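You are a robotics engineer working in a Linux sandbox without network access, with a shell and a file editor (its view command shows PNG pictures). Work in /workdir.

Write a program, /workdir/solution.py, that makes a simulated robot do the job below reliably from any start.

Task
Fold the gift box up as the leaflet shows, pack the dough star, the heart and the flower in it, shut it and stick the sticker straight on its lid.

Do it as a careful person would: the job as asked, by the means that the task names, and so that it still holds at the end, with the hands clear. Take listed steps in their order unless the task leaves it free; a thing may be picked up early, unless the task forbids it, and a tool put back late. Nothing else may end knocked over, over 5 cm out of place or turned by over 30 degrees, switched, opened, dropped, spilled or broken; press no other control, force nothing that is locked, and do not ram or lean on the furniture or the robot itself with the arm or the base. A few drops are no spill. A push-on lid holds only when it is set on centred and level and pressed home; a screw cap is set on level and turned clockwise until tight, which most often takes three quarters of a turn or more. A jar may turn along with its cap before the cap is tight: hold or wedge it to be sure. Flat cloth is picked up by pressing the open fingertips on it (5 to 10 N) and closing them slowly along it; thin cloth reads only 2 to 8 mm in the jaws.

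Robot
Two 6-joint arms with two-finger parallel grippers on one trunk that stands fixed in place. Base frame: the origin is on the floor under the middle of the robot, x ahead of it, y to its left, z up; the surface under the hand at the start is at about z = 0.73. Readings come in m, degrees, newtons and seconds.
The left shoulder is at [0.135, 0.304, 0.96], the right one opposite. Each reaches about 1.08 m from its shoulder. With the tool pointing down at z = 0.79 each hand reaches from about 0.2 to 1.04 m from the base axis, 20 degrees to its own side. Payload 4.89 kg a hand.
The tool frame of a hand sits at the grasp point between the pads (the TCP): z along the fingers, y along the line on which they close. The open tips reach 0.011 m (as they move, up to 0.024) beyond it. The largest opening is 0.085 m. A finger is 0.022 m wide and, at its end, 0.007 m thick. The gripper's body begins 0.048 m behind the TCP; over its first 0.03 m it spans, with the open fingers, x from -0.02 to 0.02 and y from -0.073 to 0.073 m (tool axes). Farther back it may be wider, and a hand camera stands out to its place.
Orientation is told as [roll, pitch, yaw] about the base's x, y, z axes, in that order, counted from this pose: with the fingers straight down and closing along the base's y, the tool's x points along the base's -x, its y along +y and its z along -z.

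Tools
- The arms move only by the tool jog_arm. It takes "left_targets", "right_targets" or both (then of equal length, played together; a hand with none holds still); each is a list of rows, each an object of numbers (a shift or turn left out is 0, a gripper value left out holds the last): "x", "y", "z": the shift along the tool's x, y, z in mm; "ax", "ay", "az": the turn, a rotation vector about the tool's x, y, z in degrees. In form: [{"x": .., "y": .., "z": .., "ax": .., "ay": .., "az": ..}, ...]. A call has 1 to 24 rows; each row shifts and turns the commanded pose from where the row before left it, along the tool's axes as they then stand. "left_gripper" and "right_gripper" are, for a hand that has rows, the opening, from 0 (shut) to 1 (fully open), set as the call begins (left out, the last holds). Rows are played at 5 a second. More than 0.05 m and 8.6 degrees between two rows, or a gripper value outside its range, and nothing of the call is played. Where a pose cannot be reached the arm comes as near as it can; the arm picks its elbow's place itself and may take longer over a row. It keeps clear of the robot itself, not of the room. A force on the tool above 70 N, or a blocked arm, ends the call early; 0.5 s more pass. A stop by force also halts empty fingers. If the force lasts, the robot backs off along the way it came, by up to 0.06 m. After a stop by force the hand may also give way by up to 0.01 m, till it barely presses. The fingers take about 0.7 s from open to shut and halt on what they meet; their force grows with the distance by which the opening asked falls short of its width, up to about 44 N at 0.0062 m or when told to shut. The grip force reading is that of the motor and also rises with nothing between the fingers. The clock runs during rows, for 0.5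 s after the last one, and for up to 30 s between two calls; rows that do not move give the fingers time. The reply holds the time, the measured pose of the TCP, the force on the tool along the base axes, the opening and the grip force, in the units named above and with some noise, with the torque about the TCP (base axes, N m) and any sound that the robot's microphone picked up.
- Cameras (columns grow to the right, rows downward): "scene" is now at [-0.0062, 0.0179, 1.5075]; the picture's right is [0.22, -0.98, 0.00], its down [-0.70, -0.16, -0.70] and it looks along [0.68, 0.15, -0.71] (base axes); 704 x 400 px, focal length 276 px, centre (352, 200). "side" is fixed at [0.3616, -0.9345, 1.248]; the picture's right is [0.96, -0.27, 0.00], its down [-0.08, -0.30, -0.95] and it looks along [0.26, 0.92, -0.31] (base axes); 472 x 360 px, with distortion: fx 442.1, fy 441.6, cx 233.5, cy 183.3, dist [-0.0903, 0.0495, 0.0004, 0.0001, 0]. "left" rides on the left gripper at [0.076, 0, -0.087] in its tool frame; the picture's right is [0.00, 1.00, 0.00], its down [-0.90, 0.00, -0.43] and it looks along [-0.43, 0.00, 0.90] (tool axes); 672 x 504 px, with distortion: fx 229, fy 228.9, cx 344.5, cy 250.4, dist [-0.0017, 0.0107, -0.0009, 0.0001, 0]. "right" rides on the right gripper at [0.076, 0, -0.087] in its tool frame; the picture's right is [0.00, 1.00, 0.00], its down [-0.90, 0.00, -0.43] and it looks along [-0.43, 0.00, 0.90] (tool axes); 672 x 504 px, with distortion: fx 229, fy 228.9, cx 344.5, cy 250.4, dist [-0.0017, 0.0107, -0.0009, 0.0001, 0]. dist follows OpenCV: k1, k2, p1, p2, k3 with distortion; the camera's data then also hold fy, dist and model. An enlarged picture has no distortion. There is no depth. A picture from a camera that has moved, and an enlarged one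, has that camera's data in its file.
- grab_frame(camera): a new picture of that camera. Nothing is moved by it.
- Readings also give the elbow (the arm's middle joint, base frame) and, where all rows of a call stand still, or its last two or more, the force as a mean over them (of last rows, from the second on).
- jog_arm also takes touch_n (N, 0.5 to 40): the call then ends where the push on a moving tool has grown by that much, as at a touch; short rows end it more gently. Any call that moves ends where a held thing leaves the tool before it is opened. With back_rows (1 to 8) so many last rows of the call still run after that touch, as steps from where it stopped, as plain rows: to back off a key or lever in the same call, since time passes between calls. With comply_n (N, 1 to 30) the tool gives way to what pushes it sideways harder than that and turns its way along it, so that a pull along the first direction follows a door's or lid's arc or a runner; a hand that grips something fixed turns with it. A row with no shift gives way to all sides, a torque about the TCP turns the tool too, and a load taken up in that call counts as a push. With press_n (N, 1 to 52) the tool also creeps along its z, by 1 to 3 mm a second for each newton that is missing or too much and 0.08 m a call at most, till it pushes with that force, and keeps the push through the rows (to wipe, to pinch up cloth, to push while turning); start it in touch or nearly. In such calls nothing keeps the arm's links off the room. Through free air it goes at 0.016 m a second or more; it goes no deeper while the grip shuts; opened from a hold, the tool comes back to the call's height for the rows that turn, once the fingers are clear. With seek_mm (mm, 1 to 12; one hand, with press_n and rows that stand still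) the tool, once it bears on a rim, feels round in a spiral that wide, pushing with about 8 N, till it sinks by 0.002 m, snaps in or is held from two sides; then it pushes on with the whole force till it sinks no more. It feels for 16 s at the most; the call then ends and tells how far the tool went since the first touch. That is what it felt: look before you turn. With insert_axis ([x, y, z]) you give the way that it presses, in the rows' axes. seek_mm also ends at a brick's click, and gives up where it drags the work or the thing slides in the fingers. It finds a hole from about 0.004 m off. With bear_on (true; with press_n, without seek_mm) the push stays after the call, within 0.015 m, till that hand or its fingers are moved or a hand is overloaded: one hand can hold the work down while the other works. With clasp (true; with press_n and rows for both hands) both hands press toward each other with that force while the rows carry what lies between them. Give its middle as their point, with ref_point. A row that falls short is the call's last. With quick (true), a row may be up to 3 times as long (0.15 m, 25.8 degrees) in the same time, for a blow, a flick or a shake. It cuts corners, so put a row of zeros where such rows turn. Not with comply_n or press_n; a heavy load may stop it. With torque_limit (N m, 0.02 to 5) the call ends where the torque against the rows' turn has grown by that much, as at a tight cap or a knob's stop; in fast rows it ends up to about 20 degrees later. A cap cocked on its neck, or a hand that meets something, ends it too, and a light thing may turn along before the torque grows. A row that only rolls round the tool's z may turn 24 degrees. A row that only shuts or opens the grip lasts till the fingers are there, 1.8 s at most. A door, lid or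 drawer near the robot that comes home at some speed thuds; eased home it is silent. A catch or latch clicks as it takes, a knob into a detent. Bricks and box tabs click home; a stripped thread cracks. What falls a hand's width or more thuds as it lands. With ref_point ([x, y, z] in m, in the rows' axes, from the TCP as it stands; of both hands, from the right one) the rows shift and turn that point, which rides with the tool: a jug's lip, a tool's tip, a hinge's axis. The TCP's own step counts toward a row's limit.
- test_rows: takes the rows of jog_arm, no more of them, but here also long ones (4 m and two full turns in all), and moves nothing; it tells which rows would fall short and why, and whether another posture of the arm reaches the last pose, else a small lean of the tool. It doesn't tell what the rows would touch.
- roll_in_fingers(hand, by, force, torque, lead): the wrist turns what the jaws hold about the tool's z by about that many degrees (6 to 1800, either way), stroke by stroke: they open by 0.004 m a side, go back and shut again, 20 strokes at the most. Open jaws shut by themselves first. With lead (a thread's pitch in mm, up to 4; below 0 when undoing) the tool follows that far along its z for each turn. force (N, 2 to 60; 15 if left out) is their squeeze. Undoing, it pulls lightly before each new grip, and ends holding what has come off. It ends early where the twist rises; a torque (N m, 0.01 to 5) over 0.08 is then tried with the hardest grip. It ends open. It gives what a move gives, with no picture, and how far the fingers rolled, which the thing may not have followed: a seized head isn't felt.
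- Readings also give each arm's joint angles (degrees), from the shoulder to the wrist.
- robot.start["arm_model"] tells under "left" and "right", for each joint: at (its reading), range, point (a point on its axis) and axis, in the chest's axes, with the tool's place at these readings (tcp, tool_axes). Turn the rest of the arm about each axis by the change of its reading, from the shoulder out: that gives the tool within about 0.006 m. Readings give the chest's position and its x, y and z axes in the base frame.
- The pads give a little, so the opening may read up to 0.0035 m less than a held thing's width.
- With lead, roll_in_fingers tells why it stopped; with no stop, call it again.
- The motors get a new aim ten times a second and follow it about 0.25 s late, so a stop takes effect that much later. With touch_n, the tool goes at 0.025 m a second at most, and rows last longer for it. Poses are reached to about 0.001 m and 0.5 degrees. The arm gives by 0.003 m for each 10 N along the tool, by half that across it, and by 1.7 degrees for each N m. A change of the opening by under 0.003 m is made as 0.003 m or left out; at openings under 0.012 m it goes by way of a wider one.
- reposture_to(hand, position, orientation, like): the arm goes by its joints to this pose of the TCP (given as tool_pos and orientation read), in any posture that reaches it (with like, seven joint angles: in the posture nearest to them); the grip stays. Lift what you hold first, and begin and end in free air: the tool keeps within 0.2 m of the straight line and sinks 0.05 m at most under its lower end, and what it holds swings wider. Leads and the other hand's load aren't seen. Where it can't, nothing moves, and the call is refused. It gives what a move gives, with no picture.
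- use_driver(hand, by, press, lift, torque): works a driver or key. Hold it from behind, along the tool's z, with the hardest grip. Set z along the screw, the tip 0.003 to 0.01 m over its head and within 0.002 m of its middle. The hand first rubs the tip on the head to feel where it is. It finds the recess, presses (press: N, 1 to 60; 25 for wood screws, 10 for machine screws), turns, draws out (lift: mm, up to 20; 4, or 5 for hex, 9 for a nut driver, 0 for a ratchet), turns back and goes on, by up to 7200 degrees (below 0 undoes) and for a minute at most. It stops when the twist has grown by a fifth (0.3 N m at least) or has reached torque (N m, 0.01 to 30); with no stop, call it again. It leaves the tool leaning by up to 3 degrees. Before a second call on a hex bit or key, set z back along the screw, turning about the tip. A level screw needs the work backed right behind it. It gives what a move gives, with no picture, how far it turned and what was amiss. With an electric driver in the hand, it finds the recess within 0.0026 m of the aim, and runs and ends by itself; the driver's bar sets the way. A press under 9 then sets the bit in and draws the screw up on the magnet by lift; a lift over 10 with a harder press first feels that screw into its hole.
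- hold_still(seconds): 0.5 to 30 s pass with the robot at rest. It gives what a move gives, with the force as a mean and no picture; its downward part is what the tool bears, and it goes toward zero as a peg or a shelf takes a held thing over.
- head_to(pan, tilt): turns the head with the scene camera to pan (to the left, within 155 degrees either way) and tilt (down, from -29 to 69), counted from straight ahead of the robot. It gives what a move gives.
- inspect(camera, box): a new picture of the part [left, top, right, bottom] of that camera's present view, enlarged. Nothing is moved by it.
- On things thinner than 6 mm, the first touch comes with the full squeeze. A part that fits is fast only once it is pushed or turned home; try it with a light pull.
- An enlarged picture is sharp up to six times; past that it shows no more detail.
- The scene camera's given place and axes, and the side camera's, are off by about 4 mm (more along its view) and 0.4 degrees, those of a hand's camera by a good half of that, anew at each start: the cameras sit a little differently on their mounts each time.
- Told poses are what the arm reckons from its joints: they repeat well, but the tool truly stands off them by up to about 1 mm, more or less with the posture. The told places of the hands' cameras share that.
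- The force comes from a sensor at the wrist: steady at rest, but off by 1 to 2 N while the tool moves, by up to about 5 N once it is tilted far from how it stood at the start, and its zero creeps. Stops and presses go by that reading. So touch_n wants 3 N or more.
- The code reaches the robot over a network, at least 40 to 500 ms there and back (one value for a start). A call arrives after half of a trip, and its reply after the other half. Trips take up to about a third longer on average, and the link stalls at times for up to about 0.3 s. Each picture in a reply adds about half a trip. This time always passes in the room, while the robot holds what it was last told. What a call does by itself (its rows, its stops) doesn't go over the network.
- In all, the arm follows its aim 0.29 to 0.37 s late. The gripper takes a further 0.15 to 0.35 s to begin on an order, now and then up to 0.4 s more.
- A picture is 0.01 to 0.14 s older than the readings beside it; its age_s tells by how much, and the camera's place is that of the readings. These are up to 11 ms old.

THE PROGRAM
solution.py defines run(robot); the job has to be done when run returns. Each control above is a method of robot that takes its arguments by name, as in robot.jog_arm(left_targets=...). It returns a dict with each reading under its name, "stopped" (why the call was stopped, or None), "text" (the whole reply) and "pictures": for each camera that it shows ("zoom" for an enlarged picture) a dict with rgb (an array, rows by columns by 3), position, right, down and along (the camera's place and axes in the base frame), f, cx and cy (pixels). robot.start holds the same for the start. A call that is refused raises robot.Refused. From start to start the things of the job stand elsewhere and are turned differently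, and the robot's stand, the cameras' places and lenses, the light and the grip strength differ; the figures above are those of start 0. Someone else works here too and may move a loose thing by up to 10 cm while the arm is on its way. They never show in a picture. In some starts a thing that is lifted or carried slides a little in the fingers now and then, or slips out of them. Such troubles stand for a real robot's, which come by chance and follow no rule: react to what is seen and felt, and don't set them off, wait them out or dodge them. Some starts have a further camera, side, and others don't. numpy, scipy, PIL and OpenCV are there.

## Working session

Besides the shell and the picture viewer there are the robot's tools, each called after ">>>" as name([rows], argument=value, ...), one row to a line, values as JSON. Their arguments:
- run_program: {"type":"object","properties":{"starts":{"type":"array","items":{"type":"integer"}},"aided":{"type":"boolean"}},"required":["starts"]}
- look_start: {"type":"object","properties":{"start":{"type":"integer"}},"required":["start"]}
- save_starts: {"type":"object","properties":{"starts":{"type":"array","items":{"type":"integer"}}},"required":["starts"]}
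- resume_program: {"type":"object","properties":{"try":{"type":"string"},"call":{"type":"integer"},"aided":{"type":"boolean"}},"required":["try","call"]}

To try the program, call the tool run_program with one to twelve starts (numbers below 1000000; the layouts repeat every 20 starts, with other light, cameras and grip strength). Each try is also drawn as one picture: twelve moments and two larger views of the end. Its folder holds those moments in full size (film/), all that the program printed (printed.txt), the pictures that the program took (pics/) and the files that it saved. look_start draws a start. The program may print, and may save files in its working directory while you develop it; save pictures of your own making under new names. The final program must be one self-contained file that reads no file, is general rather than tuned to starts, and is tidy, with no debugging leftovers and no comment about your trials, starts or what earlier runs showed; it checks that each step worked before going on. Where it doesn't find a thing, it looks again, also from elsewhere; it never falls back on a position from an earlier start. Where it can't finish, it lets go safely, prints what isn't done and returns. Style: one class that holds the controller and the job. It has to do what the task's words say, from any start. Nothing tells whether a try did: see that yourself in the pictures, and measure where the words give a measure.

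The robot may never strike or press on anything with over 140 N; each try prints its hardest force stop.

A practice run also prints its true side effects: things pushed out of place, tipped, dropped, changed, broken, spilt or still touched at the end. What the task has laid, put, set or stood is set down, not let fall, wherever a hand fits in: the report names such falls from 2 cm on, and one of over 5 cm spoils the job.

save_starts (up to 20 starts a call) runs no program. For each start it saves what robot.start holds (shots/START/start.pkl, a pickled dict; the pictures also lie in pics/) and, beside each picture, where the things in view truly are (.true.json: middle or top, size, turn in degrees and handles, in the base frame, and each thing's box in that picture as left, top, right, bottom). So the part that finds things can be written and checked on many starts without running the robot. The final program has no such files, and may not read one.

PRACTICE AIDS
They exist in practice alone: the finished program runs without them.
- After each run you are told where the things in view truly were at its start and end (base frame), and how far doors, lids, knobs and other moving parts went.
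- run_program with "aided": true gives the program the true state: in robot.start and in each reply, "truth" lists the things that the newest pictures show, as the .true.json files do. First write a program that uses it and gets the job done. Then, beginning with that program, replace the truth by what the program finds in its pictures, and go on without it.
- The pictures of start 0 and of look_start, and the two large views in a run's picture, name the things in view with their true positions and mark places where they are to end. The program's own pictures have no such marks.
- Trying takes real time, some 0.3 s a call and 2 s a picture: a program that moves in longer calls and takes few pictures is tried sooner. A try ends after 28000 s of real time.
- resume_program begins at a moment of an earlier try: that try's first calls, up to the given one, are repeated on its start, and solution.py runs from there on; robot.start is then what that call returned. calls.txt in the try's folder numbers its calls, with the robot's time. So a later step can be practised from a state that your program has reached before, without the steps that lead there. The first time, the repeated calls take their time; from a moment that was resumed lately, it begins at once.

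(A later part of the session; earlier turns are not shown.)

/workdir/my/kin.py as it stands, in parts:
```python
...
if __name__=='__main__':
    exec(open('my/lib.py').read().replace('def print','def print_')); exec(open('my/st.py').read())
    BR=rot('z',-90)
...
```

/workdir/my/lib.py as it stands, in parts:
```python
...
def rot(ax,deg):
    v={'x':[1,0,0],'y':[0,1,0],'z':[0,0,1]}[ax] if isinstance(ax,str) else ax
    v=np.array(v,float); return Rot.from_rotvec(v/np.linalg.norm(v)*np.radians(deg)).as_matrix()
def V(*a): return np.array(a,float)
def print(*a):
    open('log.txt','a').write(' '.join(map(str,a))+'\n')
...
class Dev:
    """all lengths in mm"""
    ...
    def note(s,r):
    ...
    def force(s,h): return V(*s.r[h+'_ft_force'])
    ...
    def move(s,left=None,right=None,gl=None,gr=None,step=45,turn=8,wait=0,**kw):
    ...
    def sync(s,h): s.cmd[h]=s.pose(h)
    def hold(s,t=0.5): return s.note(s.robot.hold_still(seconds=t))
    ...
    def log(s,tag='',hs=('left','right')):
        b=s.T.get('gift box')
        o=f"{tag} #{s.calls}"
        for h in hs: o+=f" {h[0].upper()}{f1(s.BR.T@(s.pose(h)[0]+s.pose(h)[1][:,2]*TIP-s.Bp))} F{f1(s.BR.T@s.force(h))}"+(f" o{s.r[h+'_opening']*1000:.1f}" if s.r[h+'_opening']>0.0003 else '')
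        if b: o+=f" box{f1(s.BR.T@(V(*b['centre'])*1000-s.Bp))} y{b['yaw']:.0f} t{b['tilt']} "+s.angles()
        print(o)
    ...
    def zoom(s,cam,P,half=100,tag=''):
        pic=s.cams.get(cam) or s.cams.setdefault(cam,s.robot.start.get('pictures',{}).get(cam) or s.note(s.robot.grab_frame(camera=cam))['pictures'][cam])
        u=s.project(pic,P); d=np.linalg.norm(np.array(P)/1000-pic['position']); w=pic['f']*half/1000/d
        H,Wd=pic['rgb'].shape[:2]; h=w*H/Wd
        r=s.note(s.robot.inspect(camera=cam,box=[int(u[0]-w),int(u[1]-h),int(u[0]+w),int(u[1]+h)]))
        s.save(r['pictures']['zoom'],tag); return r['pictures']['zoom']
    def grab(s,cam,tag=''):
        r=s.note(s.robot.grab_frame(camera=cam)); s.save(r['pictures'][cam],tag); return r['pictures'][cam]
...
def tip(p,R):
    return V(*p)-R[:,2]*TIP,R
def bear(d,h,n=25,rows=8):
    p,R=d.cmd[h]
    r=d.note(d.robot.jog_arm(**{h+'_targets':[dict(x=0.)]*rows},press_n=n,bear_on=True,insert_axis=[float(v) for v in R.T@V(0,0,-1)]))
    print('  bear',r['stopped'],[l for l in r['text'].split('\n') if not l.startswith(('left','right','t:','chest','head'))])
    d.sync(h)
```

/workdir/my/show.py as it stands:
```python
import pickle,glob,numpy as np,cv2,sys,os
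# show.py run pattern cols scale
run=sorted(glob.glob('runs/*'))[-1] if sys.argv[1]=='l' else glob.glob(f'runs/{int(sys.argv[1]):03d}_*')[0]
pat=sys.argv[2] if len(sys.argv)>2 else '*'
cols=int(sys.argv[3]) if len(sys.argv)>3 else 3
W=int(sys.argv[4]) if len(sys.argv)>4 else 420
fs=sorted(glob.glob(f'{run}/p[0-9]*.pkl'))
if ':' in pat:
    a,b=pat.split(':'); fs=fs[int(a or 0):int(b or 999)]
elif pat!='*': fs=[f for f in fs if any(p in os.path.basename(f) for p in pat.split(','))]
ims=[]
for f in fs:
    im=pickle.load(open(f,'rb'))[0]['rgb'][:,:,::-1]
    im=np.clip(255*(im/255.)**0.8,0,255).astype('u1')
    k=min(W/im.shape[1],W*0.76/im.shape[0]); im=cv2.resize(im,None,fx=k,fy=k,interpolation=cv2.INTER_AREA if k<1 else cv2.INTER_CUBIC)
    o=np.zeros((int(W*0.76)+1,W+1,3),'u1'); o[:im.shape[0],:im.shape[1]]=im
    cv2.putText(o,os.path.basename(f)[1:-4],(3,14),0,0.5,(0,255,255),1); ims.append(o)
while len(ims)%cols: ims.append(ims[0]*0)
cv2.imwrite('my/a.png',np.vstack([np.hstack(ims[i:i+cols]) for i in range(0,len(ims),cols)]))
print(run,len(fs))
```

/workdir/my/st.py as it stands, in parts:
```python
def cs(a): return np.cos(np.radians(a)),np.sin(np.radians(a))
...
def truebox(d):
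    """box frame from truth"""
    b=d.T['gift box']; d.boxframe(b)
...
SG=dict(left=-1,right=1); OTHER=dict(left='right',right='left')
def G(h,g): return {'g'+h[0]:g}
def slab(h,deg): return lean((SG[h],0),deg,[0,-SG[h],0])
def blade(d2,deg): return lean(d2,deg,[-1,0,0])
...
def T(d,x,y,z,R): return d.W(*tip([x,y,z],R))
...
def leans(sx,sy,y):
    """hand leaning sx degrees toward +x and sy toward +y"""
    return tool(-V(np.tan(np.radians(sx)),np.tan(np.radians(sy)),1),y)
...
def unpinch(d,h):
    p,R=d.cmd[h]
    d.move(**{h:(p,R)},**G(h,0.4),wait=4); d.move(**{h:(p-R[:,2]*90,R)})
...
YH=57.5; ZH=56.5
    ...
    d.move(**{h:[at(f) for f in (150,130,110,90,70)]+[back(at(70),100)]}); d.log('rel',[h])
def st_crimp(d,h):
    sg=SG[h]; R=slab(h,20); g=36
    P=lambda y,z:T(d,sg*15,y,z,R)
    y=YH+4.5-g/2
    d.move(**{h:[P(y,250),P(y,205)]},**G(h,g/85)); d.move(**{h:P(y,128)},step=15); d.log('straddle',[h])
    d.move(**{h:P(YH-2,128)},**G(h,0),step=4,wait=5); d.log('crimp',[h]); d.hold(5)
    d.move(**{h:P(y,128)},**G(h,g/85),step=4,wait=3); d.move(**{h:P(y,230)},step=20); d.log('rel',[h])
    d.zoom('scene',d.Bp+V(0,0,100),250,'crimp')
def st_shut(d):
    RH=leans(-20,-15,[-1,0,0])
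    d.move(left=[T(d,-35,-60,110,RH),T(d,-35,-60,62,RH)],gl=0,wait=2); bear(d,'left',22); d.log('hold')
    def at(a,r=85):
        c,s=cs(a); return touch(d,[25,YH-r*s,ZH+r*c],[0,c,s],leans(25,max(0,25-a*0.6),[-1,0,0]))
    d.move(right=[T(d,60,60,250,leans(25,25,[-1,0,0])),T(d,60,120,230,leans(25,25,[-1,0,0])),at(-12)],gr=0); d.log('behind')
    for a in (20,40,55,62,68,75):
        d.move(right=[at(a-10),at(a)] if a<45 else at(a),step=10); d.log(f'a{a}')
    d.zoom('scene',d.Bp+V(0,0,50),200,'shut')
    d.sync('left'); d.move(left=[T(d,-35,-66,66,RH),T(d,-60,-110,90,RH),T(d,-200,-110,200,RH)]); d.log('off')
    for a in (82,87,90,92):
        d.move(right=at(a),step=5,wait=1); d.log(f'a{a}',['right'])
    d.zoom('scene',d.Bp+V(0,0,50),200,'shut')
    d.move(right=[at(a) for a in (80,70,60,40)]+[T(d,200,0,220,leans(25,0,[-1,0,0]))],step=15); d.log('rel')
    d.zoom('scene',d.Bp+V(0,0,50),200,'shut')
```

>>> resume_program(try="031_start3", call=181, aided=true)

```text
start 3: the program ran to its end; ended at 429 s after 12 calls; force stops 0; side effects: none; picture: runs/033_start3/film.png
truly, at the start (base frame, m): gift box middle [0.649, 0.024, 0.731], turned -80.0 degrees; dough star middle [0.665, 0.351, 0.739], turned -47.0 degrees; gift box inside top [0.653, 0.024, 0.733], turned -80.0 degrees; heart middle [0.76, 0.276, 0.739], turned -90.0 degrees; flower middle [0.918, 0.359, 0.739], turned -170.0 degrees; sticker middle [0.847, -0.273, 0.805], turned -109.0 degrees; gift box right front ear middle [0.585, -0.098, 0.731], turned to -0.0 degrees (shut 90.0, open 0.0); gift box front wall middle [0.566, 0.01, 0.731], turned to 0.0 degrees (shut 90.0, open 0.0); gift box right outer wall middle [0.668, -0.091, 0.731], turned to -0.0 degrees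 (shut 90.0, open 0.0); gift box right wall top middle [0.673, -0.121, 0.731], turned to 0.0 degrees (shut 90.0, open 0.0); gift box right inner wall middle [0.678, -0.151, 0.731], turned to 0.0 degrees (shut 90.0, open 0.0); leg piece middle [0.629, 0.499, 0.735], turned 25.0 degrees; gift box right back ear middle [0.748, -0.071, 0.731], turned to 0.0 degrees (shut 90.0, open 0.0); dough bead middle [0.71, 0.485, 0.748], turned 90.0 degrees; gift box left front ear middle [0.549, 0.118, 0.731], turned to -0.0 degrees (shut 90.0, open 0.0); gift box back wall middle [0.732, 0.038, 0.731], turned to -0.0 degrees (shut 90.0, open 0.0)
truly, at the end (base frame, m): gift box middle [0.594, -0.003, 0.731], turned -87.0 degrees; dough star middle [0.665, 0.351, 0.739], turned -47.0 degrees; heart middle [0.76, 0.276, 0.739], turned -90.0 degrees; flower middle [0.918, 0.359, 0.739], turned -170.0 degrees; sticker middle [0.847, -0.273, 0.805], turned -109.0 degrees; gift box right lid wing middle [0.596, -0.081, 0.799], turned to 87.9 degrees (shut 90.0, open 0.0); gift box right wall top middle [0.599, -0.088, 0.787], turned to 81.5 degrees (shut 90.0, open 0.0); gift box tuck flap middle [0.548, -0.006, 0.822], turned to 102.5 degrees (shut 90.0, open 0.0); gift box lid middle [0.603, -0.003, 0.816], turned to 56.9 degrees (shut 90.0, open 0.0); gift box right outer wall middle [0.599, -0.092, 0.759], turned to 89.6 degrees (shut 90.0, open 0.0); gift box right inner wall middle [0.599, -0.085, 0.76], turned to 97.7 degrees (shut 90.0, open 0.0); gift box left lid wing middle [0.587, 0.074, 0.799], turned to 87.9 degrees (shut 90.0, open 0.0); gift box left wall top middle [0.589, 0.082, 0.787], turned to 78.4 degrees (shut 90.0, open 0.0); gift box front wall middle [0.537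, -0.007, 0.759], turned to 89.4 degrees (shut 90.0, open 0.0); gift box left outer wall middle [0.589, 0.085, 0.759], turned to 89.6 degrees (shut 90.0, open 0.0); gift box left inner wall middle [0.589, 0.078, 0.761], turned to 100.7 degrees (shut 90.0, open 0.0)
truly, parts that move: gift box right front ear turns from 90 (shut) to 0 (open) degrees: -0 at the start, -0 to 89.5 on the way, 89.5 at the end; gift box front wall turns from 90 (shut) to 0 (open) degrees: 0 at the start, 0 to 89.5 on the way, 89.4 at the end; gift box right outer wall turns from 90 (shut) to 0 (open) degrees: -0 at the start, -0 to 89.6 on the way, 89.6 at the end; gift box right wall top turns from 90 (shut) to 0 (open) degrees: 0 at the start, 0 to 81.5 on the way, 81.5 at the end; gift box right inner wall turns from 90 (shut) to 0 (open) degrees: 0 at the start, 0 to 97.8 on the way, 97.7 at the end; gift box right back ear turns from 90 (shut) to 0 (open) degrees: 0 at the start, 0 to 0 on the way, 0 at the end; gift box left front ear turns from 90 (shut) to 0 (open) degrees: -0 at the start, -0 to -0 on the way, -0 at the end; gift box back wall turns from 90 (shut) to 0 (open) degrees: -0 at the start, -0 to 91.4 on the way, 91.3 at the end
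```

```bash
cd /workdir; my/l | cut -c1-200 | head -20
```

```text
d1.5 #1 R(23.5,-23.9,57.5) F(0.2,0.1,2.7) box(0.0,0.0,1.0) y-86 t0 bw=91 fw=90 lLW=89 L=90 rLW=89 Tf=102
  up #2 R(23.7,-24.0,68.2) F(0.6,0.5,0.7) box(1.0,-0.1,1.0) y-86 t0 bw=91 fw=90 lLW=89 L=83 rLW=89 Tf=102
d3 #3 R(23.3,-24.0,55.9) F(-0.1,1.1,2.8) box(1.0,-0.1,1.0) y-86 t0 bw=91 fw=89 lLW=89 L=92 rLW=89 Tf=102
  up #4 R(23.4,-24.3,68.3) F(1.3,0.5,0.3) box(1.9,-1.1,1.0) y-86 t0 bw=91 fw=89 lLW=89 L=83 rLW=89 Tf=102
d4.5 #5 R(23.5,-23.6,55.3) F(0.0,0.1,4.4) box(2.0,-0.1,1.0) y-86 t0 bw=91 fw=89 lLW=89 L=92 rLW=89 Tf=102
  up #6 R(23.8,-24.1,68.2) F(0.7,0.3,0.7) box(1.9,-1.1,1.0) y-86 t0 bw=91 fw=89 lLW=89 L=83 rLW=89 Tf=102
d6 #7 R(23.4,-23.5,55.0) F(0.5,-0.7,7.2) box(2.0,-0.1,1.0) y-86 t0 bw=91 fw=89 lLW=89 L=92 rLW=89 Tf=102
  up #8 R(23.5,-23.9,68.5) F(0.9,0.0,0.3) box(2.9,-1.2,1.0) y-86 t0 bw=91 fw=89 lLW=89 L=83 rLW=89 Tf=102
d9 #9 R(23.0,-22.8,54.6) F(1.3,-0.4,12.4) box(3.0,-0.2,1.0) y-87 t0 bw=91 fw=89 lLW=89 L=92 rLW=89 Tf=102
  up #10 R(23.6,-23.8,68.7) F(0.8,0.1,1.0) box(2.9,-1.2,1.0) y-87 t0 bw=91 fw=89 lLW=89 L=83 rLW=89 Tf=102
later #12 box(3.9,-2.3,1.0) y-87 t0 fw=89 lLW=88 L=57 rLW=88 Tf=102
t: 394.7
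left_tool_pos: [0.4685, 0.2015, 0.9447]
left_orientation: [-18.8, -14.5, 4.2]
left_ft_force: [-0.7, -0.2, 0.0]
left_mean force: [-0.52, -0.01, 0.0]
left_ft_torque: [0.04, -0.12, 0.06]
left_opening: 0.0
left_gripper_force: 23.4
left_joint angles: [1.8, -7.2, 0.0, 135.6, 144.7, 72.7, 6.0]
```

```bash
cd /workdir; cat > my/e3.py <<'E'
def run(robot):
    d=Dev(robot); truebox(d); d.keys=('lid','tuck','back wall','front wall')
    p,R=d.cmd['right']
    def L(): e=d.T['gift box lid']; return e['now'],e['centre'],d.T['gift box tuck flap']['pivot'],d.T['gift box front wall']['now'],d.T['gift box back wall']['now']
    for k,t in ((12,0),(16,0),(4,10),(12,3),(12,10)):
        r=d.move(right=(p-V(0,0,k),R),wait=2); d.log(f'd{k} {t}',['right'])
        if t: d.hold(t); d.log(' held',['right'])
        print(L())
        d.move(right=(p+V(0,0,10),R),wait=3); d.log(f'  up',['right'])
        if d.T['gift box lid']['now']>88 and 'gift box lid' in d.fresh: break
    d.move(right=(p+V(0,-100,150),R))
    d.hold(30); d.log('later',[]); print(L())
    d.zoom('scene',d.Bp+V(0,0,50),130,'shut')
E
my/b
```

```text
(no output)
```

>>> resume_program(try="031_start3", call=181, aided=true)

```text
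start 3: the program ran to its end; ended at 455 s after 17 calls; force stops 0; side effects: none; picture: runs/034_start3/film.png
truly, at the start (base frame, m): gift box middle [0.649, 0.024, 0.731], turned -80.0 degrees; dough star middle [0.665, 0.351, 0.739], turned -47.0 degrees; gift box inside top [0.653, 0.024, 0.733], turned -80.0 degrees; heart middle [0.76, 0.276, 0.739], turned -90.0 degrees; flower middle [0.918, 0.359, 0.739], turned -170.0 degrees; sticker middle [0.847, -0.273, 0.805], turned -109.0 degrees; gift box right front ear middle [0.585, -0.098, 0.731], turned to -0.0 degrees (shut 90.0, open 0.0); gift box front wall middle [0.566, 0.01, 0.731], turned to 0.0 degrees (shut 90.0, open 0.0); gift box right outer wall middle [0.668, -0.091, 0.731], turned to -0.0 degrees (shut 90.0, open 0.0); gift box right wall top middle [0.673, -0.121, 0.731], turned to 0.0 degrees (shut 90.0, open 0.0); gift box right inner wall middle [0.678, -0.151, 0.731], turned to 0.0 degrees (shut 90.0, open 0.0); leg piece middle [0.629, 0.499, 0.735], turned 25.0 degrees; gift box right back ear middle [0.748, -0.071, 0.731], turned to 0.0 degrees (shut 90.0, open 0.0); dough bead middle [0.71, 0.485, 0.748], turned 90.0 degrees; gift box left front ear middle [0.549, 0.118, 0.731], turned to -0.0 degrees (shut 90.0, open 0.0); gift box back wall middle [0.732, 0.038, 0.731], turned to -0.0 degrees (shut 90.0, open 0.0)
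truly, at the end (base frame, m): gift box middle [0.595, -0.001, 0.731], turned -87.0 degrees; dough star middle [0.665, 0.351, 0.739], turned -47.0 degrees; heart middle [0.76, 0.276, 0.739], turned -90.0 degrees; flower middle [0.918, 0.359, 0.739], turned -170.0 degrees; sticker middle [0.847, -0.273, 0.805], turned -109.0 degrees; gift box right lid wing middle [0.596, -0.079, 0.799], turned to 87.9 degrees (shut 90.0, open 0.0); gift box right wall top middle [0.599, -0.087, 0.787], turned to 81.5 degrees (shut 90.0, open 0.0); gift box tuck flap middle [0.549, -0.004, 0.821], turned to 102.5 degrees (shut 90.0, open 0.0); gift box lid middle [0.603, -0.001, 0.815], turned to 57.4 degrees (shut 90.0, open 0.0); gift box right outer wall middle [0.599, -0.09, 0.759], turned to 89.6 degrees (shut 90.0, open 0.0); gift box right inner wall middle [0.599, -0.083, 0.76], turned to 97.6 degrees (shut 90.0, open 0.0); gift box right front ear middle [0.567, -0.088, 0.758], turned to 89.5 degrees (shut 90.0, open 0.0); gift box left lid wing middle [0.588, 0.076, 0.799], turned to 87.9 degrees (shut 90.0, open 0.0); gift box left wall top middle [0.591, 0.084, 0.787], turned to 78.4 degrees (shut 90.0, open 0.0); gift box left front ear middle [0.559, 0.082, 0.758], turned to 89.5 degrees (shut 90.0, open 0.0); gift box front wall middle [0.538, -0.004, 0.759], turned to 89.4 degrees (shut 90.0, open 0.0)
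truly, parts that move: gift box right front ear turns from 90 (shut) to 0 (open) degrees: -0 at the start, -0 to 89.5 on the way, 89.5 at the end; gift box front wall turns from 90 (shut) to 0 (open) degrees: 0 at the start, 0 to 89.5 on the way, 89.4 at the end; gift box right outer wall turns from 90 (shut) to 0 (open) degrees: -0 at the start, -0 to 89.7 on the way, 89.6 at the end; gift box right wall top turns from 90 (shut) to 0 (open) degrees: 0 at the start, 0 to 81.5 on the way, 81.5 at the end; gift box right inner wall turns from 90 (shut) to 0 (open) degrees: 0 at the start, 0 to 97.8 on the way, 97.6 at the end; gift box right back ear turns from 90 (shut) to 0 (open) degrees: 0 at the start, 0 to 0 on the way, 0 at the end; gift box left front ear turns from 90 (shut) to 0 (open) degrees: -0 at the start, -0 to 89.5 on the way, 89.5 at the end; gift box back wall turns from 90 (shut) to 0 (open) degrees: -0 at the start, -0 to 91.5 on the way, 91.3 at the end
```

```bash
cd /workdir; my/l | cut -c1-200 | head -30
```

```text
d12 0 #1 R(23.2,-23.3,54.4) F(1.1,-2.5,18.6) box(0.1,1.0,1.0) y-86 t0 bw=92 fw=90 lLW=89 L=92 rLW=89 Tf=102
(91.5, [0.597, 0.001, 0.784], [0.543, -0.003, 0.781], 89.5, 91.5)
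  up #2 R(23.6,-23.9,68.5) F(0.7,0.9,0.3) box(1.0,-0.1,1.0) y-87 t0 bw=91 fw=89 lLW=89 L=83 rLW=89 Tf=102
d16 0 #3 R(22.5,-22.3,53.9) F(-0.8,-1.9,27.4) box(0.1,2.0,1.0) y-87 t0 bw=92 fw=89 lLW=89 L=92 rLW=89 Tf=102
(91.5, [0.598, 0.001, 0.784], [0.543, -0.002, 0.781], 89.4, 91.5)
  up #4 R(23.5,-23.7,68.0) F(0.9,0.2,-0.1) box(1.0,-0.1,1.0) y-87 t0 bw=91 fw=89 lLW=89 L=83 rLW=89 Tf=102
d4 10 #5 R(23.4,-23.6,55.4) F(-0.1,0.9,3.4) box(1.1,0.9,1.0) y-87 t0 bw=91 fw=89 lLW=89 L=92 rLW=89 Tf=102
 held #6 R(23.4,-23.6,55.4) F(0.1,1.0,3.4) box(1.1,0.9,1.0) y-87 t0 bw=91 fw=89 lLW=89 L=92 rLW=89 Tf=102
(91.5, [0.597, 0.0, 0.784], [0.542, -0.003, 0.781], 89.4, 91.4)
  up #7 R(23.5,-23.9,68.5) F(1.1,0.2,0.6) box(1.0,-0.1,1.0) y-87 t0 bw=91 fw=89 lLW=89 L=83 rLW=89 Tf=102
d12 3 #8 R(22.6,-22.8,54.2) F(-0.2,-2.9,19.6) box(0.1,1.0,1.0) y-87 t0 bw=92 fw=89 lLW=89 L=92 rLW=89 Tf=102
 held #9 R(22.6,-22.7,54.2) F(0.0,-2.2,19.7) box(0.1,1.0,1.0) y-87 t0 bw=92 fw=89 lLW=89 L=92 rLW=89 Tf=102
(91.5, [0.597, 0.001, 0.784], [0.543, -0.002, 0.781], 89.4, 91.5)
  up #10 R(23.5,-24.1,68.7) F(0.9,0.9,0.3) box(1.0,-0.1,1.0) y-87 t0 bw=91 fw=89 lLW=89 L=83 rLW=89 Tf=102
d12 10 #11 R(22.8,-22.9,54.4) F(-0.4,-2.6,18.2) box(1.1,0.9,1.0) y-87 t0 bw=92 fw=89 lLW=89 L=92 rLW=89 Tf=102
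 held #12 R(22.8,-22.8,54.4) F(-0.3,-1.7,18.3) box(1.1,0.9,1.0) y-87 t0 bw=92 fw=90 lLW=89 L=92 rLW=89 Tf=102
(91.5, [0.597, 0.0, 0.784], [0.543, -0.002, 0.781], 89.5, 91.5)
  up #13 R(23.4,-24.5,68.4) F(1.4,0.6,0.7) box(2.0,-0.1,1.0) y-87 t0 bw=91 fw=89 lLW=89 L=83 rLW=89 Tf=102
later #15 box(1.9,-1.1,1.0) y-87 t0 fw=89 lLW=88 L=57 rLW=88 Tf=102
(57.4, [0.603, -0.001, 0.815], [0.557, -0.003, 0.843], 89.4, 91.3)
```

```bash
cd /workdir; ls my; ls runs | head -20; ls runs/002*/ runs/001*/pics | head -40
```

```text
a.png
b
b.png
e1.py
e2.py
e3.py
geo.py
kin.py
l
lib.py
m_left.png
m_right.png
m_scene.png
map.py
mont.py
ortho.py
show.py
st.py
t1.py
002_start0
003_start0
004_start0
005_start0
006_start3
007_start3
008_start3
009_start3
010_start3
011_start3
012_start3
013_start3
014_start3
015_start3
016_start3
017_start3
018_start3
019_start3
020_start3
021_start3
runs/002_start0/:
calls.txt
film
film.png
pics
printed.txt
solution.pyls: cannot access 'runs/001*/pics': No such file or directory
```

```bash
cd /workdir; ls runs/002*/pics runs/003*/pics pics | head -60; python3 - <<'E'
import cv2,glob,numpy as np
fs=sorted(glob.glob('runs/00[23]*/pics/*.png'))
ims=[cv2.putText(cv2.resize(cv2.imread(f),(240,170)),f[5:8]+f[-16:-4],(2,12),0,0.4,(0,255,255),1) for f in fs][:30]
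while len(ims)%5: ims.append(ims[0]*0)
cv2.imwrite('my/a.png',np.vstack([np.hstack(ims[i:i+5]) for i in range(0,len(ims),5)]))
E
```

```text
pics:

runs/002_start0/pics:
000_left.json
000_left.png
000_right.json
000_right.png
000_scene.json
000_scene.png
000_side.json
000_side.png
002_right.json
002_right.png
006_right.json
006_right.png
007_zoom.json
007_zoom.png
008_zoom.json
008_zoom.png
009_zoom.json
009_zoom.png
010_zoom.json
010_zoom.png
011_zoom.json
011_zoom.png

runs/003_start0/pics:
000_left.json
000_left.png
000_right.json
000_right.png
000_scene.json
000_scene.png
000_side.json
000_side.png
002_right.json
002_right.png
003_zoom.json
003_zoom.png
004_zoom.json
004_zoom.png
005_zoom.json
005_zoom.png
006_zoom.json
006_zoom.png
007_zoom.json
007_zoom.png
010_right.json
010_right.png
011_zoom.json
011_zoom.png
012_zoom.json
012_zoom.png
015_zoom.json
015_zoom.png
016_zoom.json
016_zoom.png
```

View /workdir/my/a.png

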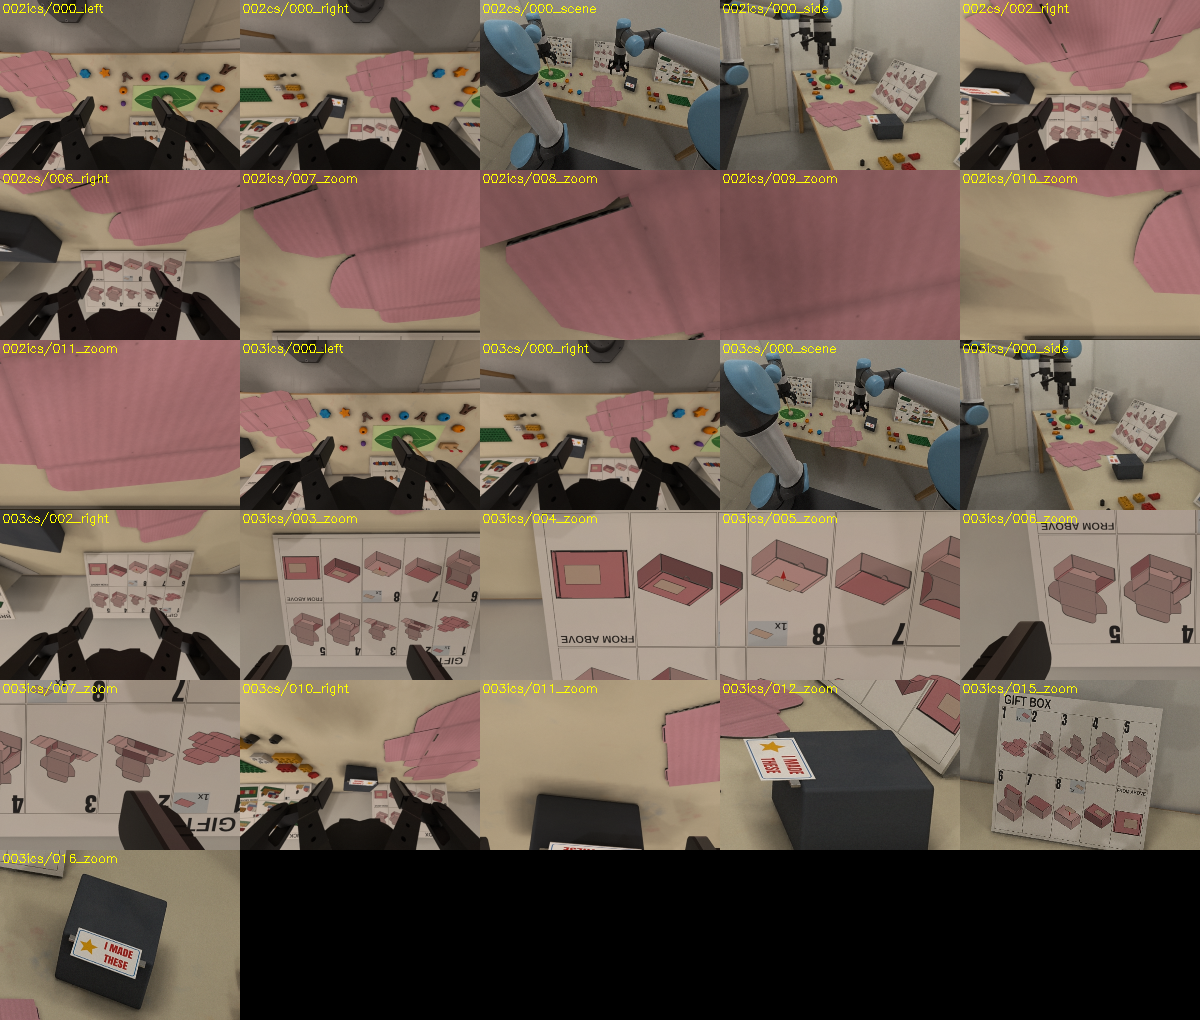

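```bash
cd /workdir
python3 - <<'E'
s=open('my/st.py').read()
s=s[:s.index('def st_crimp')]
s+='''def st_shut(d):
    RH=leans(-25,-15,[-1,0,0])
    d.move(left=[T(d,-45,-60,110,RH),T(d,-45,-60,64,RH)],gl=0,wait=2); bear(d,'left',22); d.log('hold')
    w=28; X=30
    def at(a,t=116,tau=None):
        tau=a*0.5 if tau is None else tau
        c,s=cs(a); cf,sf=cs(a+t); ct,st=cs(tau)
        H=V(YH-109.5*s,ZH+109.5*c); U=H+1.5*V(c,s); D=H+1.5*V(cf,sf)
        al,be=np.linalg.solve(np.column_stack([V(s,-c),V(sf,-cf)]),w*V(ct,st)-(U-D))
        m=U+al*V(s,-c)-w/2*V(ct,st)
        R=rot('x',tau)@slab('right',10)
        return T(d,X,m[0],m[1],R)
    sh=lambda p,y,z:(p[0]+d.BR@V(0,y,z),p[1])
    d.move(right=[sh(at(0),4,100),sh(at(0),4,50)],gr=w/85); d.log('over')
    d.move(right=[sh(at(0),4,25),at(0)],step=10); d.log('straddle')
    for a in (20,40,55,62,68,72):
        d.move(right=[at(a-10),at(a)] if a<45 else at(a),step=10); d.log(f'a{a}')
    d.zoom('scene',d.Bp+V(0,0,50),200,'shut')
    d.sync('left'); d.move(left=[T(d,-45,-66,68,RH),T(d,-70,-110,90,RH),T(d,-200,-110,200,RH)]); d.log('off')
    p=at(72)
    for y,z in ((-10,0),(-18,0),(-18,-10),(-18,-20),(-18,-27),(-18,-32)):
        d.move(right=sh(p,y,z),step=6,wait=2); d.log(f'{y},{z}',['right'])
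        if d.force('right')[2]>10: break
    d.zoom('scene',d.Bp+V(0,0,50),200,'shut')
    d.move(right=[sh(p,y-3,0)],step=6); d.log('up',['right'])
    d.move(right=[sh(p,-30,60),T(d,200,-100,220,p[1]@np.eye(3) if 0 else slab('right',20))]); d.log('rel',[])
    d.hold(20); d.log('later',[])
    d.zoom('scene',d.Bp+V(0,0,50),200,'shut')
'''
open('my/st.py','w').write(s)
E
cat > my/e3.py <<'E'
def run(robot):
    d=Dev(robot); truebox(d); d.keys=('lid','tuck')
    unpinch(d,'left'); truebox(d)
    st_shut(d)
E
my/b
```

```text
(no output)
```

>>> resume_program(try="030_start3", call=157, aided=true)

```text
start 3: the program ran to its end; ended at 390 s after 24 calls; force stops 0; side effects: none; picture: runs/035_start3/film.png
truly, at the start (base frame, m): gift box middle [0.649, 0.024, 0.731], turned -80.0 degrees; dough star middle [0.665, 0.351, 0.739], turned -47.0 degrees; gift box inside top [0.653, 0.024, 0.733], turned -80.0 degrees; heart middle [0.76, 0.276, 0.739], turned -90.0 degrees; flower middle [0.918, 0.359, 0.739], turned -170.0 degrees; sticker middle [0.847, -0.273, 0.805], turned -109.0 degrees; gift box right front ear middle [0.585, -0.098, 0.731], turned to -0.0 degrees (shut 90.0, open 0.0); gift box front wall middle [0.566, 0.01, 0.731], turned to 0.0 degrees (shut 90.0, open 0.0); gift box right outer wall middle [0.668, -0.091, 0.731], turned to -0.0 degrees (shut 90.0, open 0.0); gift box right wall top middle [0.673, -0.121, 0.731], turned to 0.0 degrees (shut 90.0, open 0.0); gift box right inner wall middle [0.678, -0.151, 0.731], turned to 0.0 degrees (shut 90.0, open 0.0); leg piece middle [0.629, 0.499, 0.735], turned 25.0 degrees; gift box right back ear middle [0.748, -0.071, 0.731], turned to 0.0 degrees (shut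 90.0, open 0.0); dough bead middle [0.71, 0.485, 0.748], turned 90.0 degrees; gift box left front ear middle [0.549, 0.118, 0.731], turned to -0.0 degrees (shut 90.0, open 0.0); gift box back wall middle [0.732, 0.038, 0.731], turned to -0.0 degrees (shut 90.0, open 0.0)
truly, at the end (base frame, m): gift box middle [0.598, -0.001, 0.731], turned -88.0 degrees; dough star middle [0.665, 0.351, 0.739], turned -47.0 degrees; heart middle [0.76, 0.276, 0.739], turned -90.0 degrees; flower middle [0.918, 0.359, 0.739], turned -170.0 degrees; sticker middle [0.847, -0.273, 0.805], turned -109.0 degrees; gift box left wall top middle [0.595, 0.084, 0.787], turned to 78.7 degrees (shut 90.0, open 0.0); gift box left front ear middle [0.563, 0.083, 0.758], turned to 89.5 degrees (shut 90.0, open 0.0); gift box right wall top middle [0.601, -0.086, 0.787], turned to 81.3 degrees (shut 90.0, open 0.0); gift box left lid wing middle [0.593, 0.076, 0.773], turned to 88.6 degrees (shut 90.0, open 0.0); gift box left outer wall middle [0.595, 0.087, 0.759], turned to 89.6 degrees (shut 90.0, open 0.0); gift box left inner wall middle [0.595, 0.08, 0.761], turned to 100.4 degrees (shut 90.0, open 0.0); gift box right lid wing middle [0.598, -0.079, 0.773], turned to 88.6 degrees (shut 90.0, open 0.0); gift box right front ear middle [0.569, -0.087, 0.758], turned to 89.5 degrees (shut 90.0, open 0.0); gift box right outer wall middle [0.601, -0.09, 0.759], turned to 89.6 degrees (shut 90.0, open 0.0); gift box right inner wall middle [0.601, -0.083, 0.761], turned to 97.9 degrees (shut 90.0, open 0.0); gift box tuck flap middle [0.544, -0.003, 0.776], turned to 96.7 degrees (shut 90.0, open 0.0)
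truly, parts that move: gift box right front ear turns from 90 (shut) to 0 (open) degrees: -0 at the start, -0 to 89.5 on the way, 89.5 at the end; gift box front wall turns from 90 (shut) to 0 (open) degrees: 0 at the start, 0 to 91.4 on the way, 90 at the end; gift box right outer wall turns from 90 (shut) to 0 (open) degrees: -0 at the start, -0 to 89.6 on the way, 89.6 at the end; gift box right wall top turns from 90 (shut) to 0 (open) degrees: 0 at the start, 0 to 81.3 on the way, 81.3 at the end; gift box right inner wall turns from 90 (shut) to 0 (open) degrees: 0 at the start, 0 to 98.2 on the way, 97.9 at the end; gift box right back ear turns from 90 (shut) to 0 (open) degrees: 0 at the start, 0 to 89.5 on the way, 89.5 at the end; gift box left front ear turns from 90 (shut) to 0 (open) degrees: -0 at the start, -0 to 89.5 on the way, 89.5 at the end; gift box back wall turns from 90 (shut) to 0 (open) degrees: -0 at the start, -0 to 89.7 on the way, 89.3 at the end
```

```bash
cd /workdir; my/l | cut -c1-200; python3 my/show.py l '*' 3 450
```

```text
  bear None []
hold #4 L(-45.0,-59.8,55.3) F(-0.7,-0.9,21.7) R(157.8,31.1,174.5) F(0.9,0.6,0.0) box(0.0,0.0,1.0) y-86 t0 lLW=87 rLW=87
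over #5 L(-44.9,-59.9,55.3) F(-0.9,-1.1,22.4) R(29.9,49.0,204.9) F(0.7,0.3,0.5) o28.2 box(0.0,0.0,2.0) y-86 t0 lLW=87 rLW=87 Tf=61
straddle #6 L(-44.9,-59.8,55.3) F(-0.3,-0.6,21.7) R(30.1,45.1,156.8) F(1.2,-0.2,4.6) o28.2 box(0.0,0.0,1.0) y-86 t0 lLW=87 L=3 rLW=87 Tf=114
a20 #7 L(-45.0,-59.9,55.2) F(-0.6,-1.0,21.6) R(29.9,13.9,144.1) F(1.4,0.9,4.4) o28.8 box(0.0,0.0,1.0) y-86 t0 lLW=87 L=17 rLW=87 Tf=116
a40 #8 L(-45.0,-59.9,55.2) F(-0.8,-0.7,21.4) R(29.8,-12.3,122.7) F(1.9,-2.1,5.8) o29.4 box(0.0,0.0,1.0) y-86 t0 lLW=87 L=37 rLW=87 Tf=114
a55 #9 L(-45.0,-59.9,55.2) F(-0.4,-0.6,20.9) R(29.9,-26.2,102.6) F(1.7,-3.6,4.9) o29.4 box(0.0,0.0,1.0) y-86 t0 lLW=88 L=52 rLW=88 Tf=114
a62 #10 L(-44.9,-59.9,55.2) F(-0.3,-1.0,21.0) R(29.7,-31.1,92.4) F(1.7,-2.7,3.8) o29.4 box(0.0,0.0,1.0) y-85 t0 lLW=88 L=59 rLW=88 Tf=112
a68 #11 L(-44.9,-59.9,55.2) F(-0.5,-1.3,21.7) R(29.9,-34.0,83.3) F(1.7,-5.5,4.6) o29.4 box(0.1,1.0,1.0) y-85 t0 lLW=88 L=66 rLW=88 Tf=111
a72 #12 L(-44.9,-59.9,55.2) F(-0.4,-0.8,21.1) R(29.8,-35.3,77.2) F(1.5,-4.8,3.5) o29.4 box(0.1,1.0,1.0) y-85 t0 lLW=88 L=71 rLW=88 Tf=110
off #15 L(-198.9,-109.3,193.2) F(-0.4,-0.9,0.5) R(29.8,-33.6,76.0) F(1.7,-1.0,1.7) o29.4 box(0.3,5.0,1.0) y-86 t0 lLW=88 L=71 rLW=88 Tf=105
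  STOP row 4 (right hand): the held thing left the tool; the comma
-10,0 #16 R(29.6,-43.5,75.8) F(0.7,-0.4,0.8) o28.2 box(1.0,-0.1,1.0) y-87 t0 lLW=88 L=72 rLW=88 Tf=102
-18,0 #17 R(29.9,-51.3,76.1) F(1.4,-0.8,1.3) o28.2 box(2.6,-5.2,1.0) y-89 t0 lLW=88 L=72 rLW=88 Tf=102
-18,-10 #18 R(29.6,-51.7,67.4) F(1.1,-1.4,3.5) o28.5 box(2.6,-5.2,1.0) y-89 t0 lLW=88 L=77 rLW=88 Tf=100
-18,-20 #19 R(29.3,-52.0,60.4) F(-0.8,-2.2,10.6) o31.7 box(2.8,-3.2,1.0) y-88 t0 lLW=89 L=82 rLW=89 Tf=102
  STOP row 4 (right hand): the held thing left the tool; the comma
up #21 R(30.3,-54.1,70.8) F(1.1,-1.1,-0.6) o28.2 box(2.9,-2.2,1.0) y-88 t0 lLW=89 L=82 rLW=89 Tf=97
rel #22 box(2.9,-2.2,1.0) y-88 t0 lLW=89 rLW=89
later #23 box(2.9,-2.2,1.0) y-88 t0 lLW=89 rLW=89
runs/035_start3 3
```

View /workdir/my/a.png

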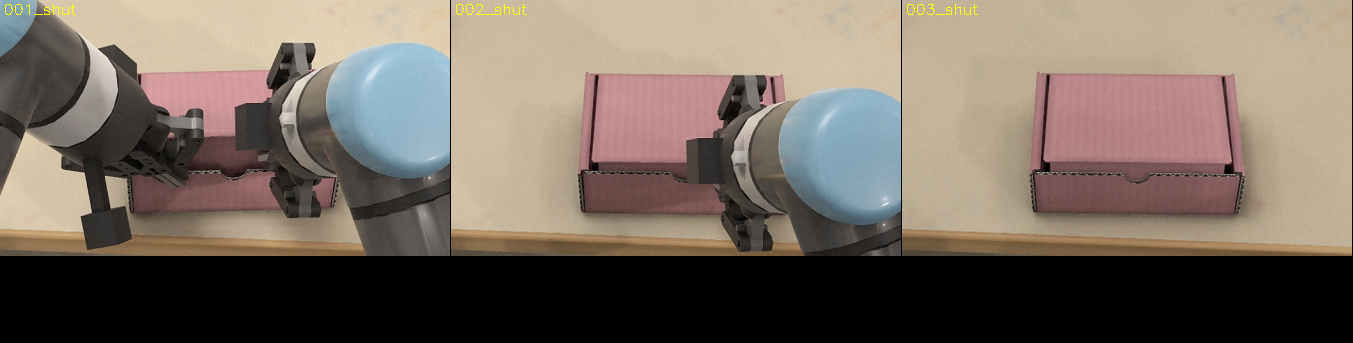

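```bash
cd /workdir
cat >> my/st.py <<'E'
def st_home(d,h='left'):
    R=blade((SG[h],0),10)
    d.move(**{h:[T(d,0,-30,120,R),T(d,0,-30,75,R)]},**G(h,0))
    d.move(**{h:T(d,0,-30,50,R)},step=5,wait=2); d.log('home',[h])
    d.move(**{h:[T(d,0,-30,75,R),T(d,SG[h]*120,-30,170,R)]}); d.log('up',[h])
def sticker(d):
    e=d.T['sticker']; return ' '.join(f'{k}={v}' for k,v in e.items() if k not in('name','box'))
def st_peel(d):
    e=d.T['sticker']; print(sticker(d)); Sp=V(*e['centre'])*1000; SR=rot('z',e['yaw'])
    R=rot('x',50)@slab('right',0)
    P=lambda y,z:(Sp+SR@tip([0,y,z],R)[0],SR@R)
    d.move(right=[P(-70,100),P(-50,0)],gr=0.42); d.move(right=P(-9,0),step=15,wait=1); d.log('at',['right'])
    d.zoom('side',Sp,70,'at')
    d.move(right=P(-9,0),gr=0,wait=6); d.log('shut',['right']); print(sticker(d))
    d.zoom('side',Sp,70,'shut')
    for y,z in ((-9,8),(-12,20),(-15,35),(-20,60)):
        d.move(right=P(y,z),step=5,wait=1); d.log(f'z{z}',['right']); print(sticker(d))
        if z in(20,60): d.zoom('side',Sp+V(0,0,z/2),70,'peel')
    d.grab('right','held'); d.zoom('scene',Sp+V(0,0,50),100,'held')
E
cat > my/e3.py <<'E'
def run(robot):
    d=Dev(robot); d.note(robot.grab_frame(camera='scene')); truebox(d); d.keys=('lid','tuck')
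    st_home(d); st_peel(d)
E
my/b; tail -3 runs/035_start3/calls.txt
```

```text
179 368.9 s jog_arm
180 389.6 s hold_still
181 389.8 s inspect
```

>>> resume_program(try="035_start3", call=180, aided=true)

```text
start 3: the program ran to its end; ended at 414 s after 19 calls; force stops 0; side effects: home sticker is still touched; picture: runs/036_start3/film.png
truly, at the start (base frame, m): gift box middle [0.649, 0.024, 0.731], turned -80.0 degrees; dough star middle [0.665, 0.351, 0.739], turned -47.0 degrees; gift box inside top [0.653, 0.024, 0.733], turned -80.0 degrees; heart middle [0.76, 0.276, 0.739], turned -90.0 degrees; flower middle [0.918, 0.359, 0.739], turned -170.0 degrees; sticker middle [0.847, -0.273, 0.805], turned -109.0 degrees; gift box right front ear middle [0.585, -0.098, 0.731], turned to -0.0 degrees (shut 90.0, open 0.0); gift box front wall middle [0.566, 0.01, 0.731], turned to 0.0 degrees (shut 90.0, open 0.0); gift box right outer wall middle [0.668, -0.091, 0.731], turned to -0.0 degrees (shut 90.0, open 0.0); gift box right wall top middle [0.673, -0.121, 0.731], turned to 0.0 degrees (shut 90.0, open 0.0); gift box right inner wall middle [0.678, -0.151, 0.731], turned to 0.0 degrees (shut 90.0, open 0.0); leg piece middle [0.629, 0.499, 0.735], turned 25.0 degrees; gift box right back ear middle [0.748, -0.071, 0.731], turned to 0.0 degrees (shut 90.0, open 0.0); dough bead middle [0.71, 0.485, 0.748], turned 90.0 degrees; gift box left front ear middle [0.549, 0.118, 0.731], turned to -0.0 degrees (shut 90.0, open 0.0); gift box back wall middle [0.732, 0.038, 0.731], turned to -0.0 degrees (shut 90.0, open 0.0)
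truly, at the end (base frame, m): gift box middle [0.598, -0.001, 0.731], turned -88.0 degrees; dough star middle [0.665, 0.351, 0.739], turned -47.0 degrees; gift box inside top [0.602, -0.001, 0.733], turned -88.0 degrees; heart middle [0.76, 0.276, 0.739], turned -90.0 degrees; flower middle [0.918, 0.359, 0.739], turned -170.0 degrees; sticker middle [0.837, -0.269, 0.859], turned -109.0 degrees; gift box left wall top middle [0.595, 0.084, 0.787], turned to 78.6 degrees (shut 90.0, open 0.0); sticker feeder middle [0.904, -0.292, 0.767], turned -109.0 degrees; gift box left front ear middle [0.563, 0.083, 0.758], turned to 89.5 degrees (shut 90.0, open 0.0); gift box left outer wall middle [0.595, 0.088, 0.759], turned to 89.6 degrees (shut 90.0, open 0.0); gift box left inner wall middle [0.595, 0.08, 0.761], turned to 100.5 degrees (shut 90.0, open 0.0); gift box lid middle [0.599, -0.001, 0.784], turned to 91.5 degrees (shut 90.0, open 0.0); gift box front wall middle [0.541, -0.003, 0.759], turned to 89.5 degrees (shut 90.0, open 0.0); gift box back wall middle [0.654, 0.001, 0.759], turned to 90.9 degrees (shut 90.0, open 0.0); red two-by-two sloped brick middle [0.817, -0.448, 0.742], turned 92.0 degrees; yellow two-by-two brick middle [0.755, -0.446, 0.742], turned 94.0 degrees
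truly, parts that move: gift box right front ear turns from 90 (shut) to 0 (open) degrees: -0 at the start, -0 to 89.5 on the way, 89.5 at the end; gift box front wall turns from 90 (shut) to 0 (open) degrees: 0 at the start, 0 to 91.3 on the way, 89.5 at the end; gift box right outer wall turns from 90 (shut) to 0 (open) degrees: -0 at the start, -0 to 89.6 on the way, 89.6 at the end; gift box right wall top turns from 90 (shut) to 0 (open) degrees: 0 at the start, 0 to 81.3 on the way, 81.3 at the end; gift box right inner wall turns from 90 (shut) to 0 (open) degrees: 0 at the start, 0 to 98.1 on the way, 97.9 at the end; gift box right back ear turns from 90 (shut) to 0 (open) degrees: 0 at the start, 0 to 89.5 on the way, 89.5 at the end; gift box left front ear turns from 90 (shut) to 0 (open) degrees: -0 at the start, -0 to 89.5 on the way, 89.5 at the end; gift box back wall turns from 90 (shut) to 0 (open) degrees: -0 at the start, -0 to 91.1 on the way, 90.9 at the end
```

```bash
cd /workdir; my/l | cut -c1-250; python3 my/show.py l '*' 3 450
```

```text
home #3 L(0.5,-30.2,54.2) F(-0.6,-2.5,10.0) box(0.0,0.0,1.0) y-88 t0 lLW=89 L=92 rLW=89 Tf=88
up #4 L(-119.9,-29.9,170.0) F(0.4,-0.0,-0.7) box(0.0,0.0,1.0) y-88 t0 lLW=89 L=92 Tf=88
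centre=[0.847, -0.273, 0.805] size=[0.084, 0.046, 0.0] yaw=-109.0 tilt=0 foot_top_z=[0.805, 0.806]
at #6 R(277.6,231.8,75.5) F(0.4,-2.2,-0.2) o35.8 box(0.0,0.0,1.0) y-88 t0 lLW=89 L=92 Tf=88
shut #9 R(277.6,231.8,75.6) F(0.6,-2.0,-0.2) box(0.0,0.0,1.0) y-88 t0 lLW=89 L=92 Tf=88
centre=[0.849, -0.273, 0.806] size=[0.084, 0.046, 0.0] yaw=-109.0 tilt=18 foot_top_z=[0.798, 0.813]
z8 #11 R(277.7,231.8,84.0) F(0.9,-1.7,-0.4) box(0.0,0.0,1.0) y-88 t0 lLW=89 L=92 Tf=88
centre=[0.849, -0.273, 0.813] size=[0.084, 0.046, 0.0] yaw=-109.0 tilt=14 foot_top_z=[0.805, 0.822]
z20 #12 R(276.7,228.7,95.6) F(0.8,-1.8,-0.9) box(0.0,0.0,1.0) y-88 t0 lLW=89 L=92 Tf=88
centre=[0.845, -0.272, 0.819] size=[0.084, 0.046, 0.0] yaw=-109.0 tilt=37 foot_top_z=[0.805, 0.833]
z35 #14 R(275.8,226.6,111.0) F(0.7,-0.9,-0.4) box(0.0,0.0,1.0) y-88 t0 lLW=89 L=92 Tf=88
centre=[0.842, -0.271, 0.834] size=[0.084, 0.046, 0.0] yaw=-109.0 tilt=42 foot_top_z=[0.818, 0.849]
z60 #15 R(273.2,221.6,136.0) F(1.0,-1.2,-0.6) box(0.0,0.0,1.0) y-88 t0 lLW=89 L=92 Tf=88
centre=[0.837, -0.269, 0.859] size=[0.084, 0.046, 0.0] yaw=-109.0 tilt=42 foot_top_z=[0.843, 0.874]
runs/036_start3 6
```

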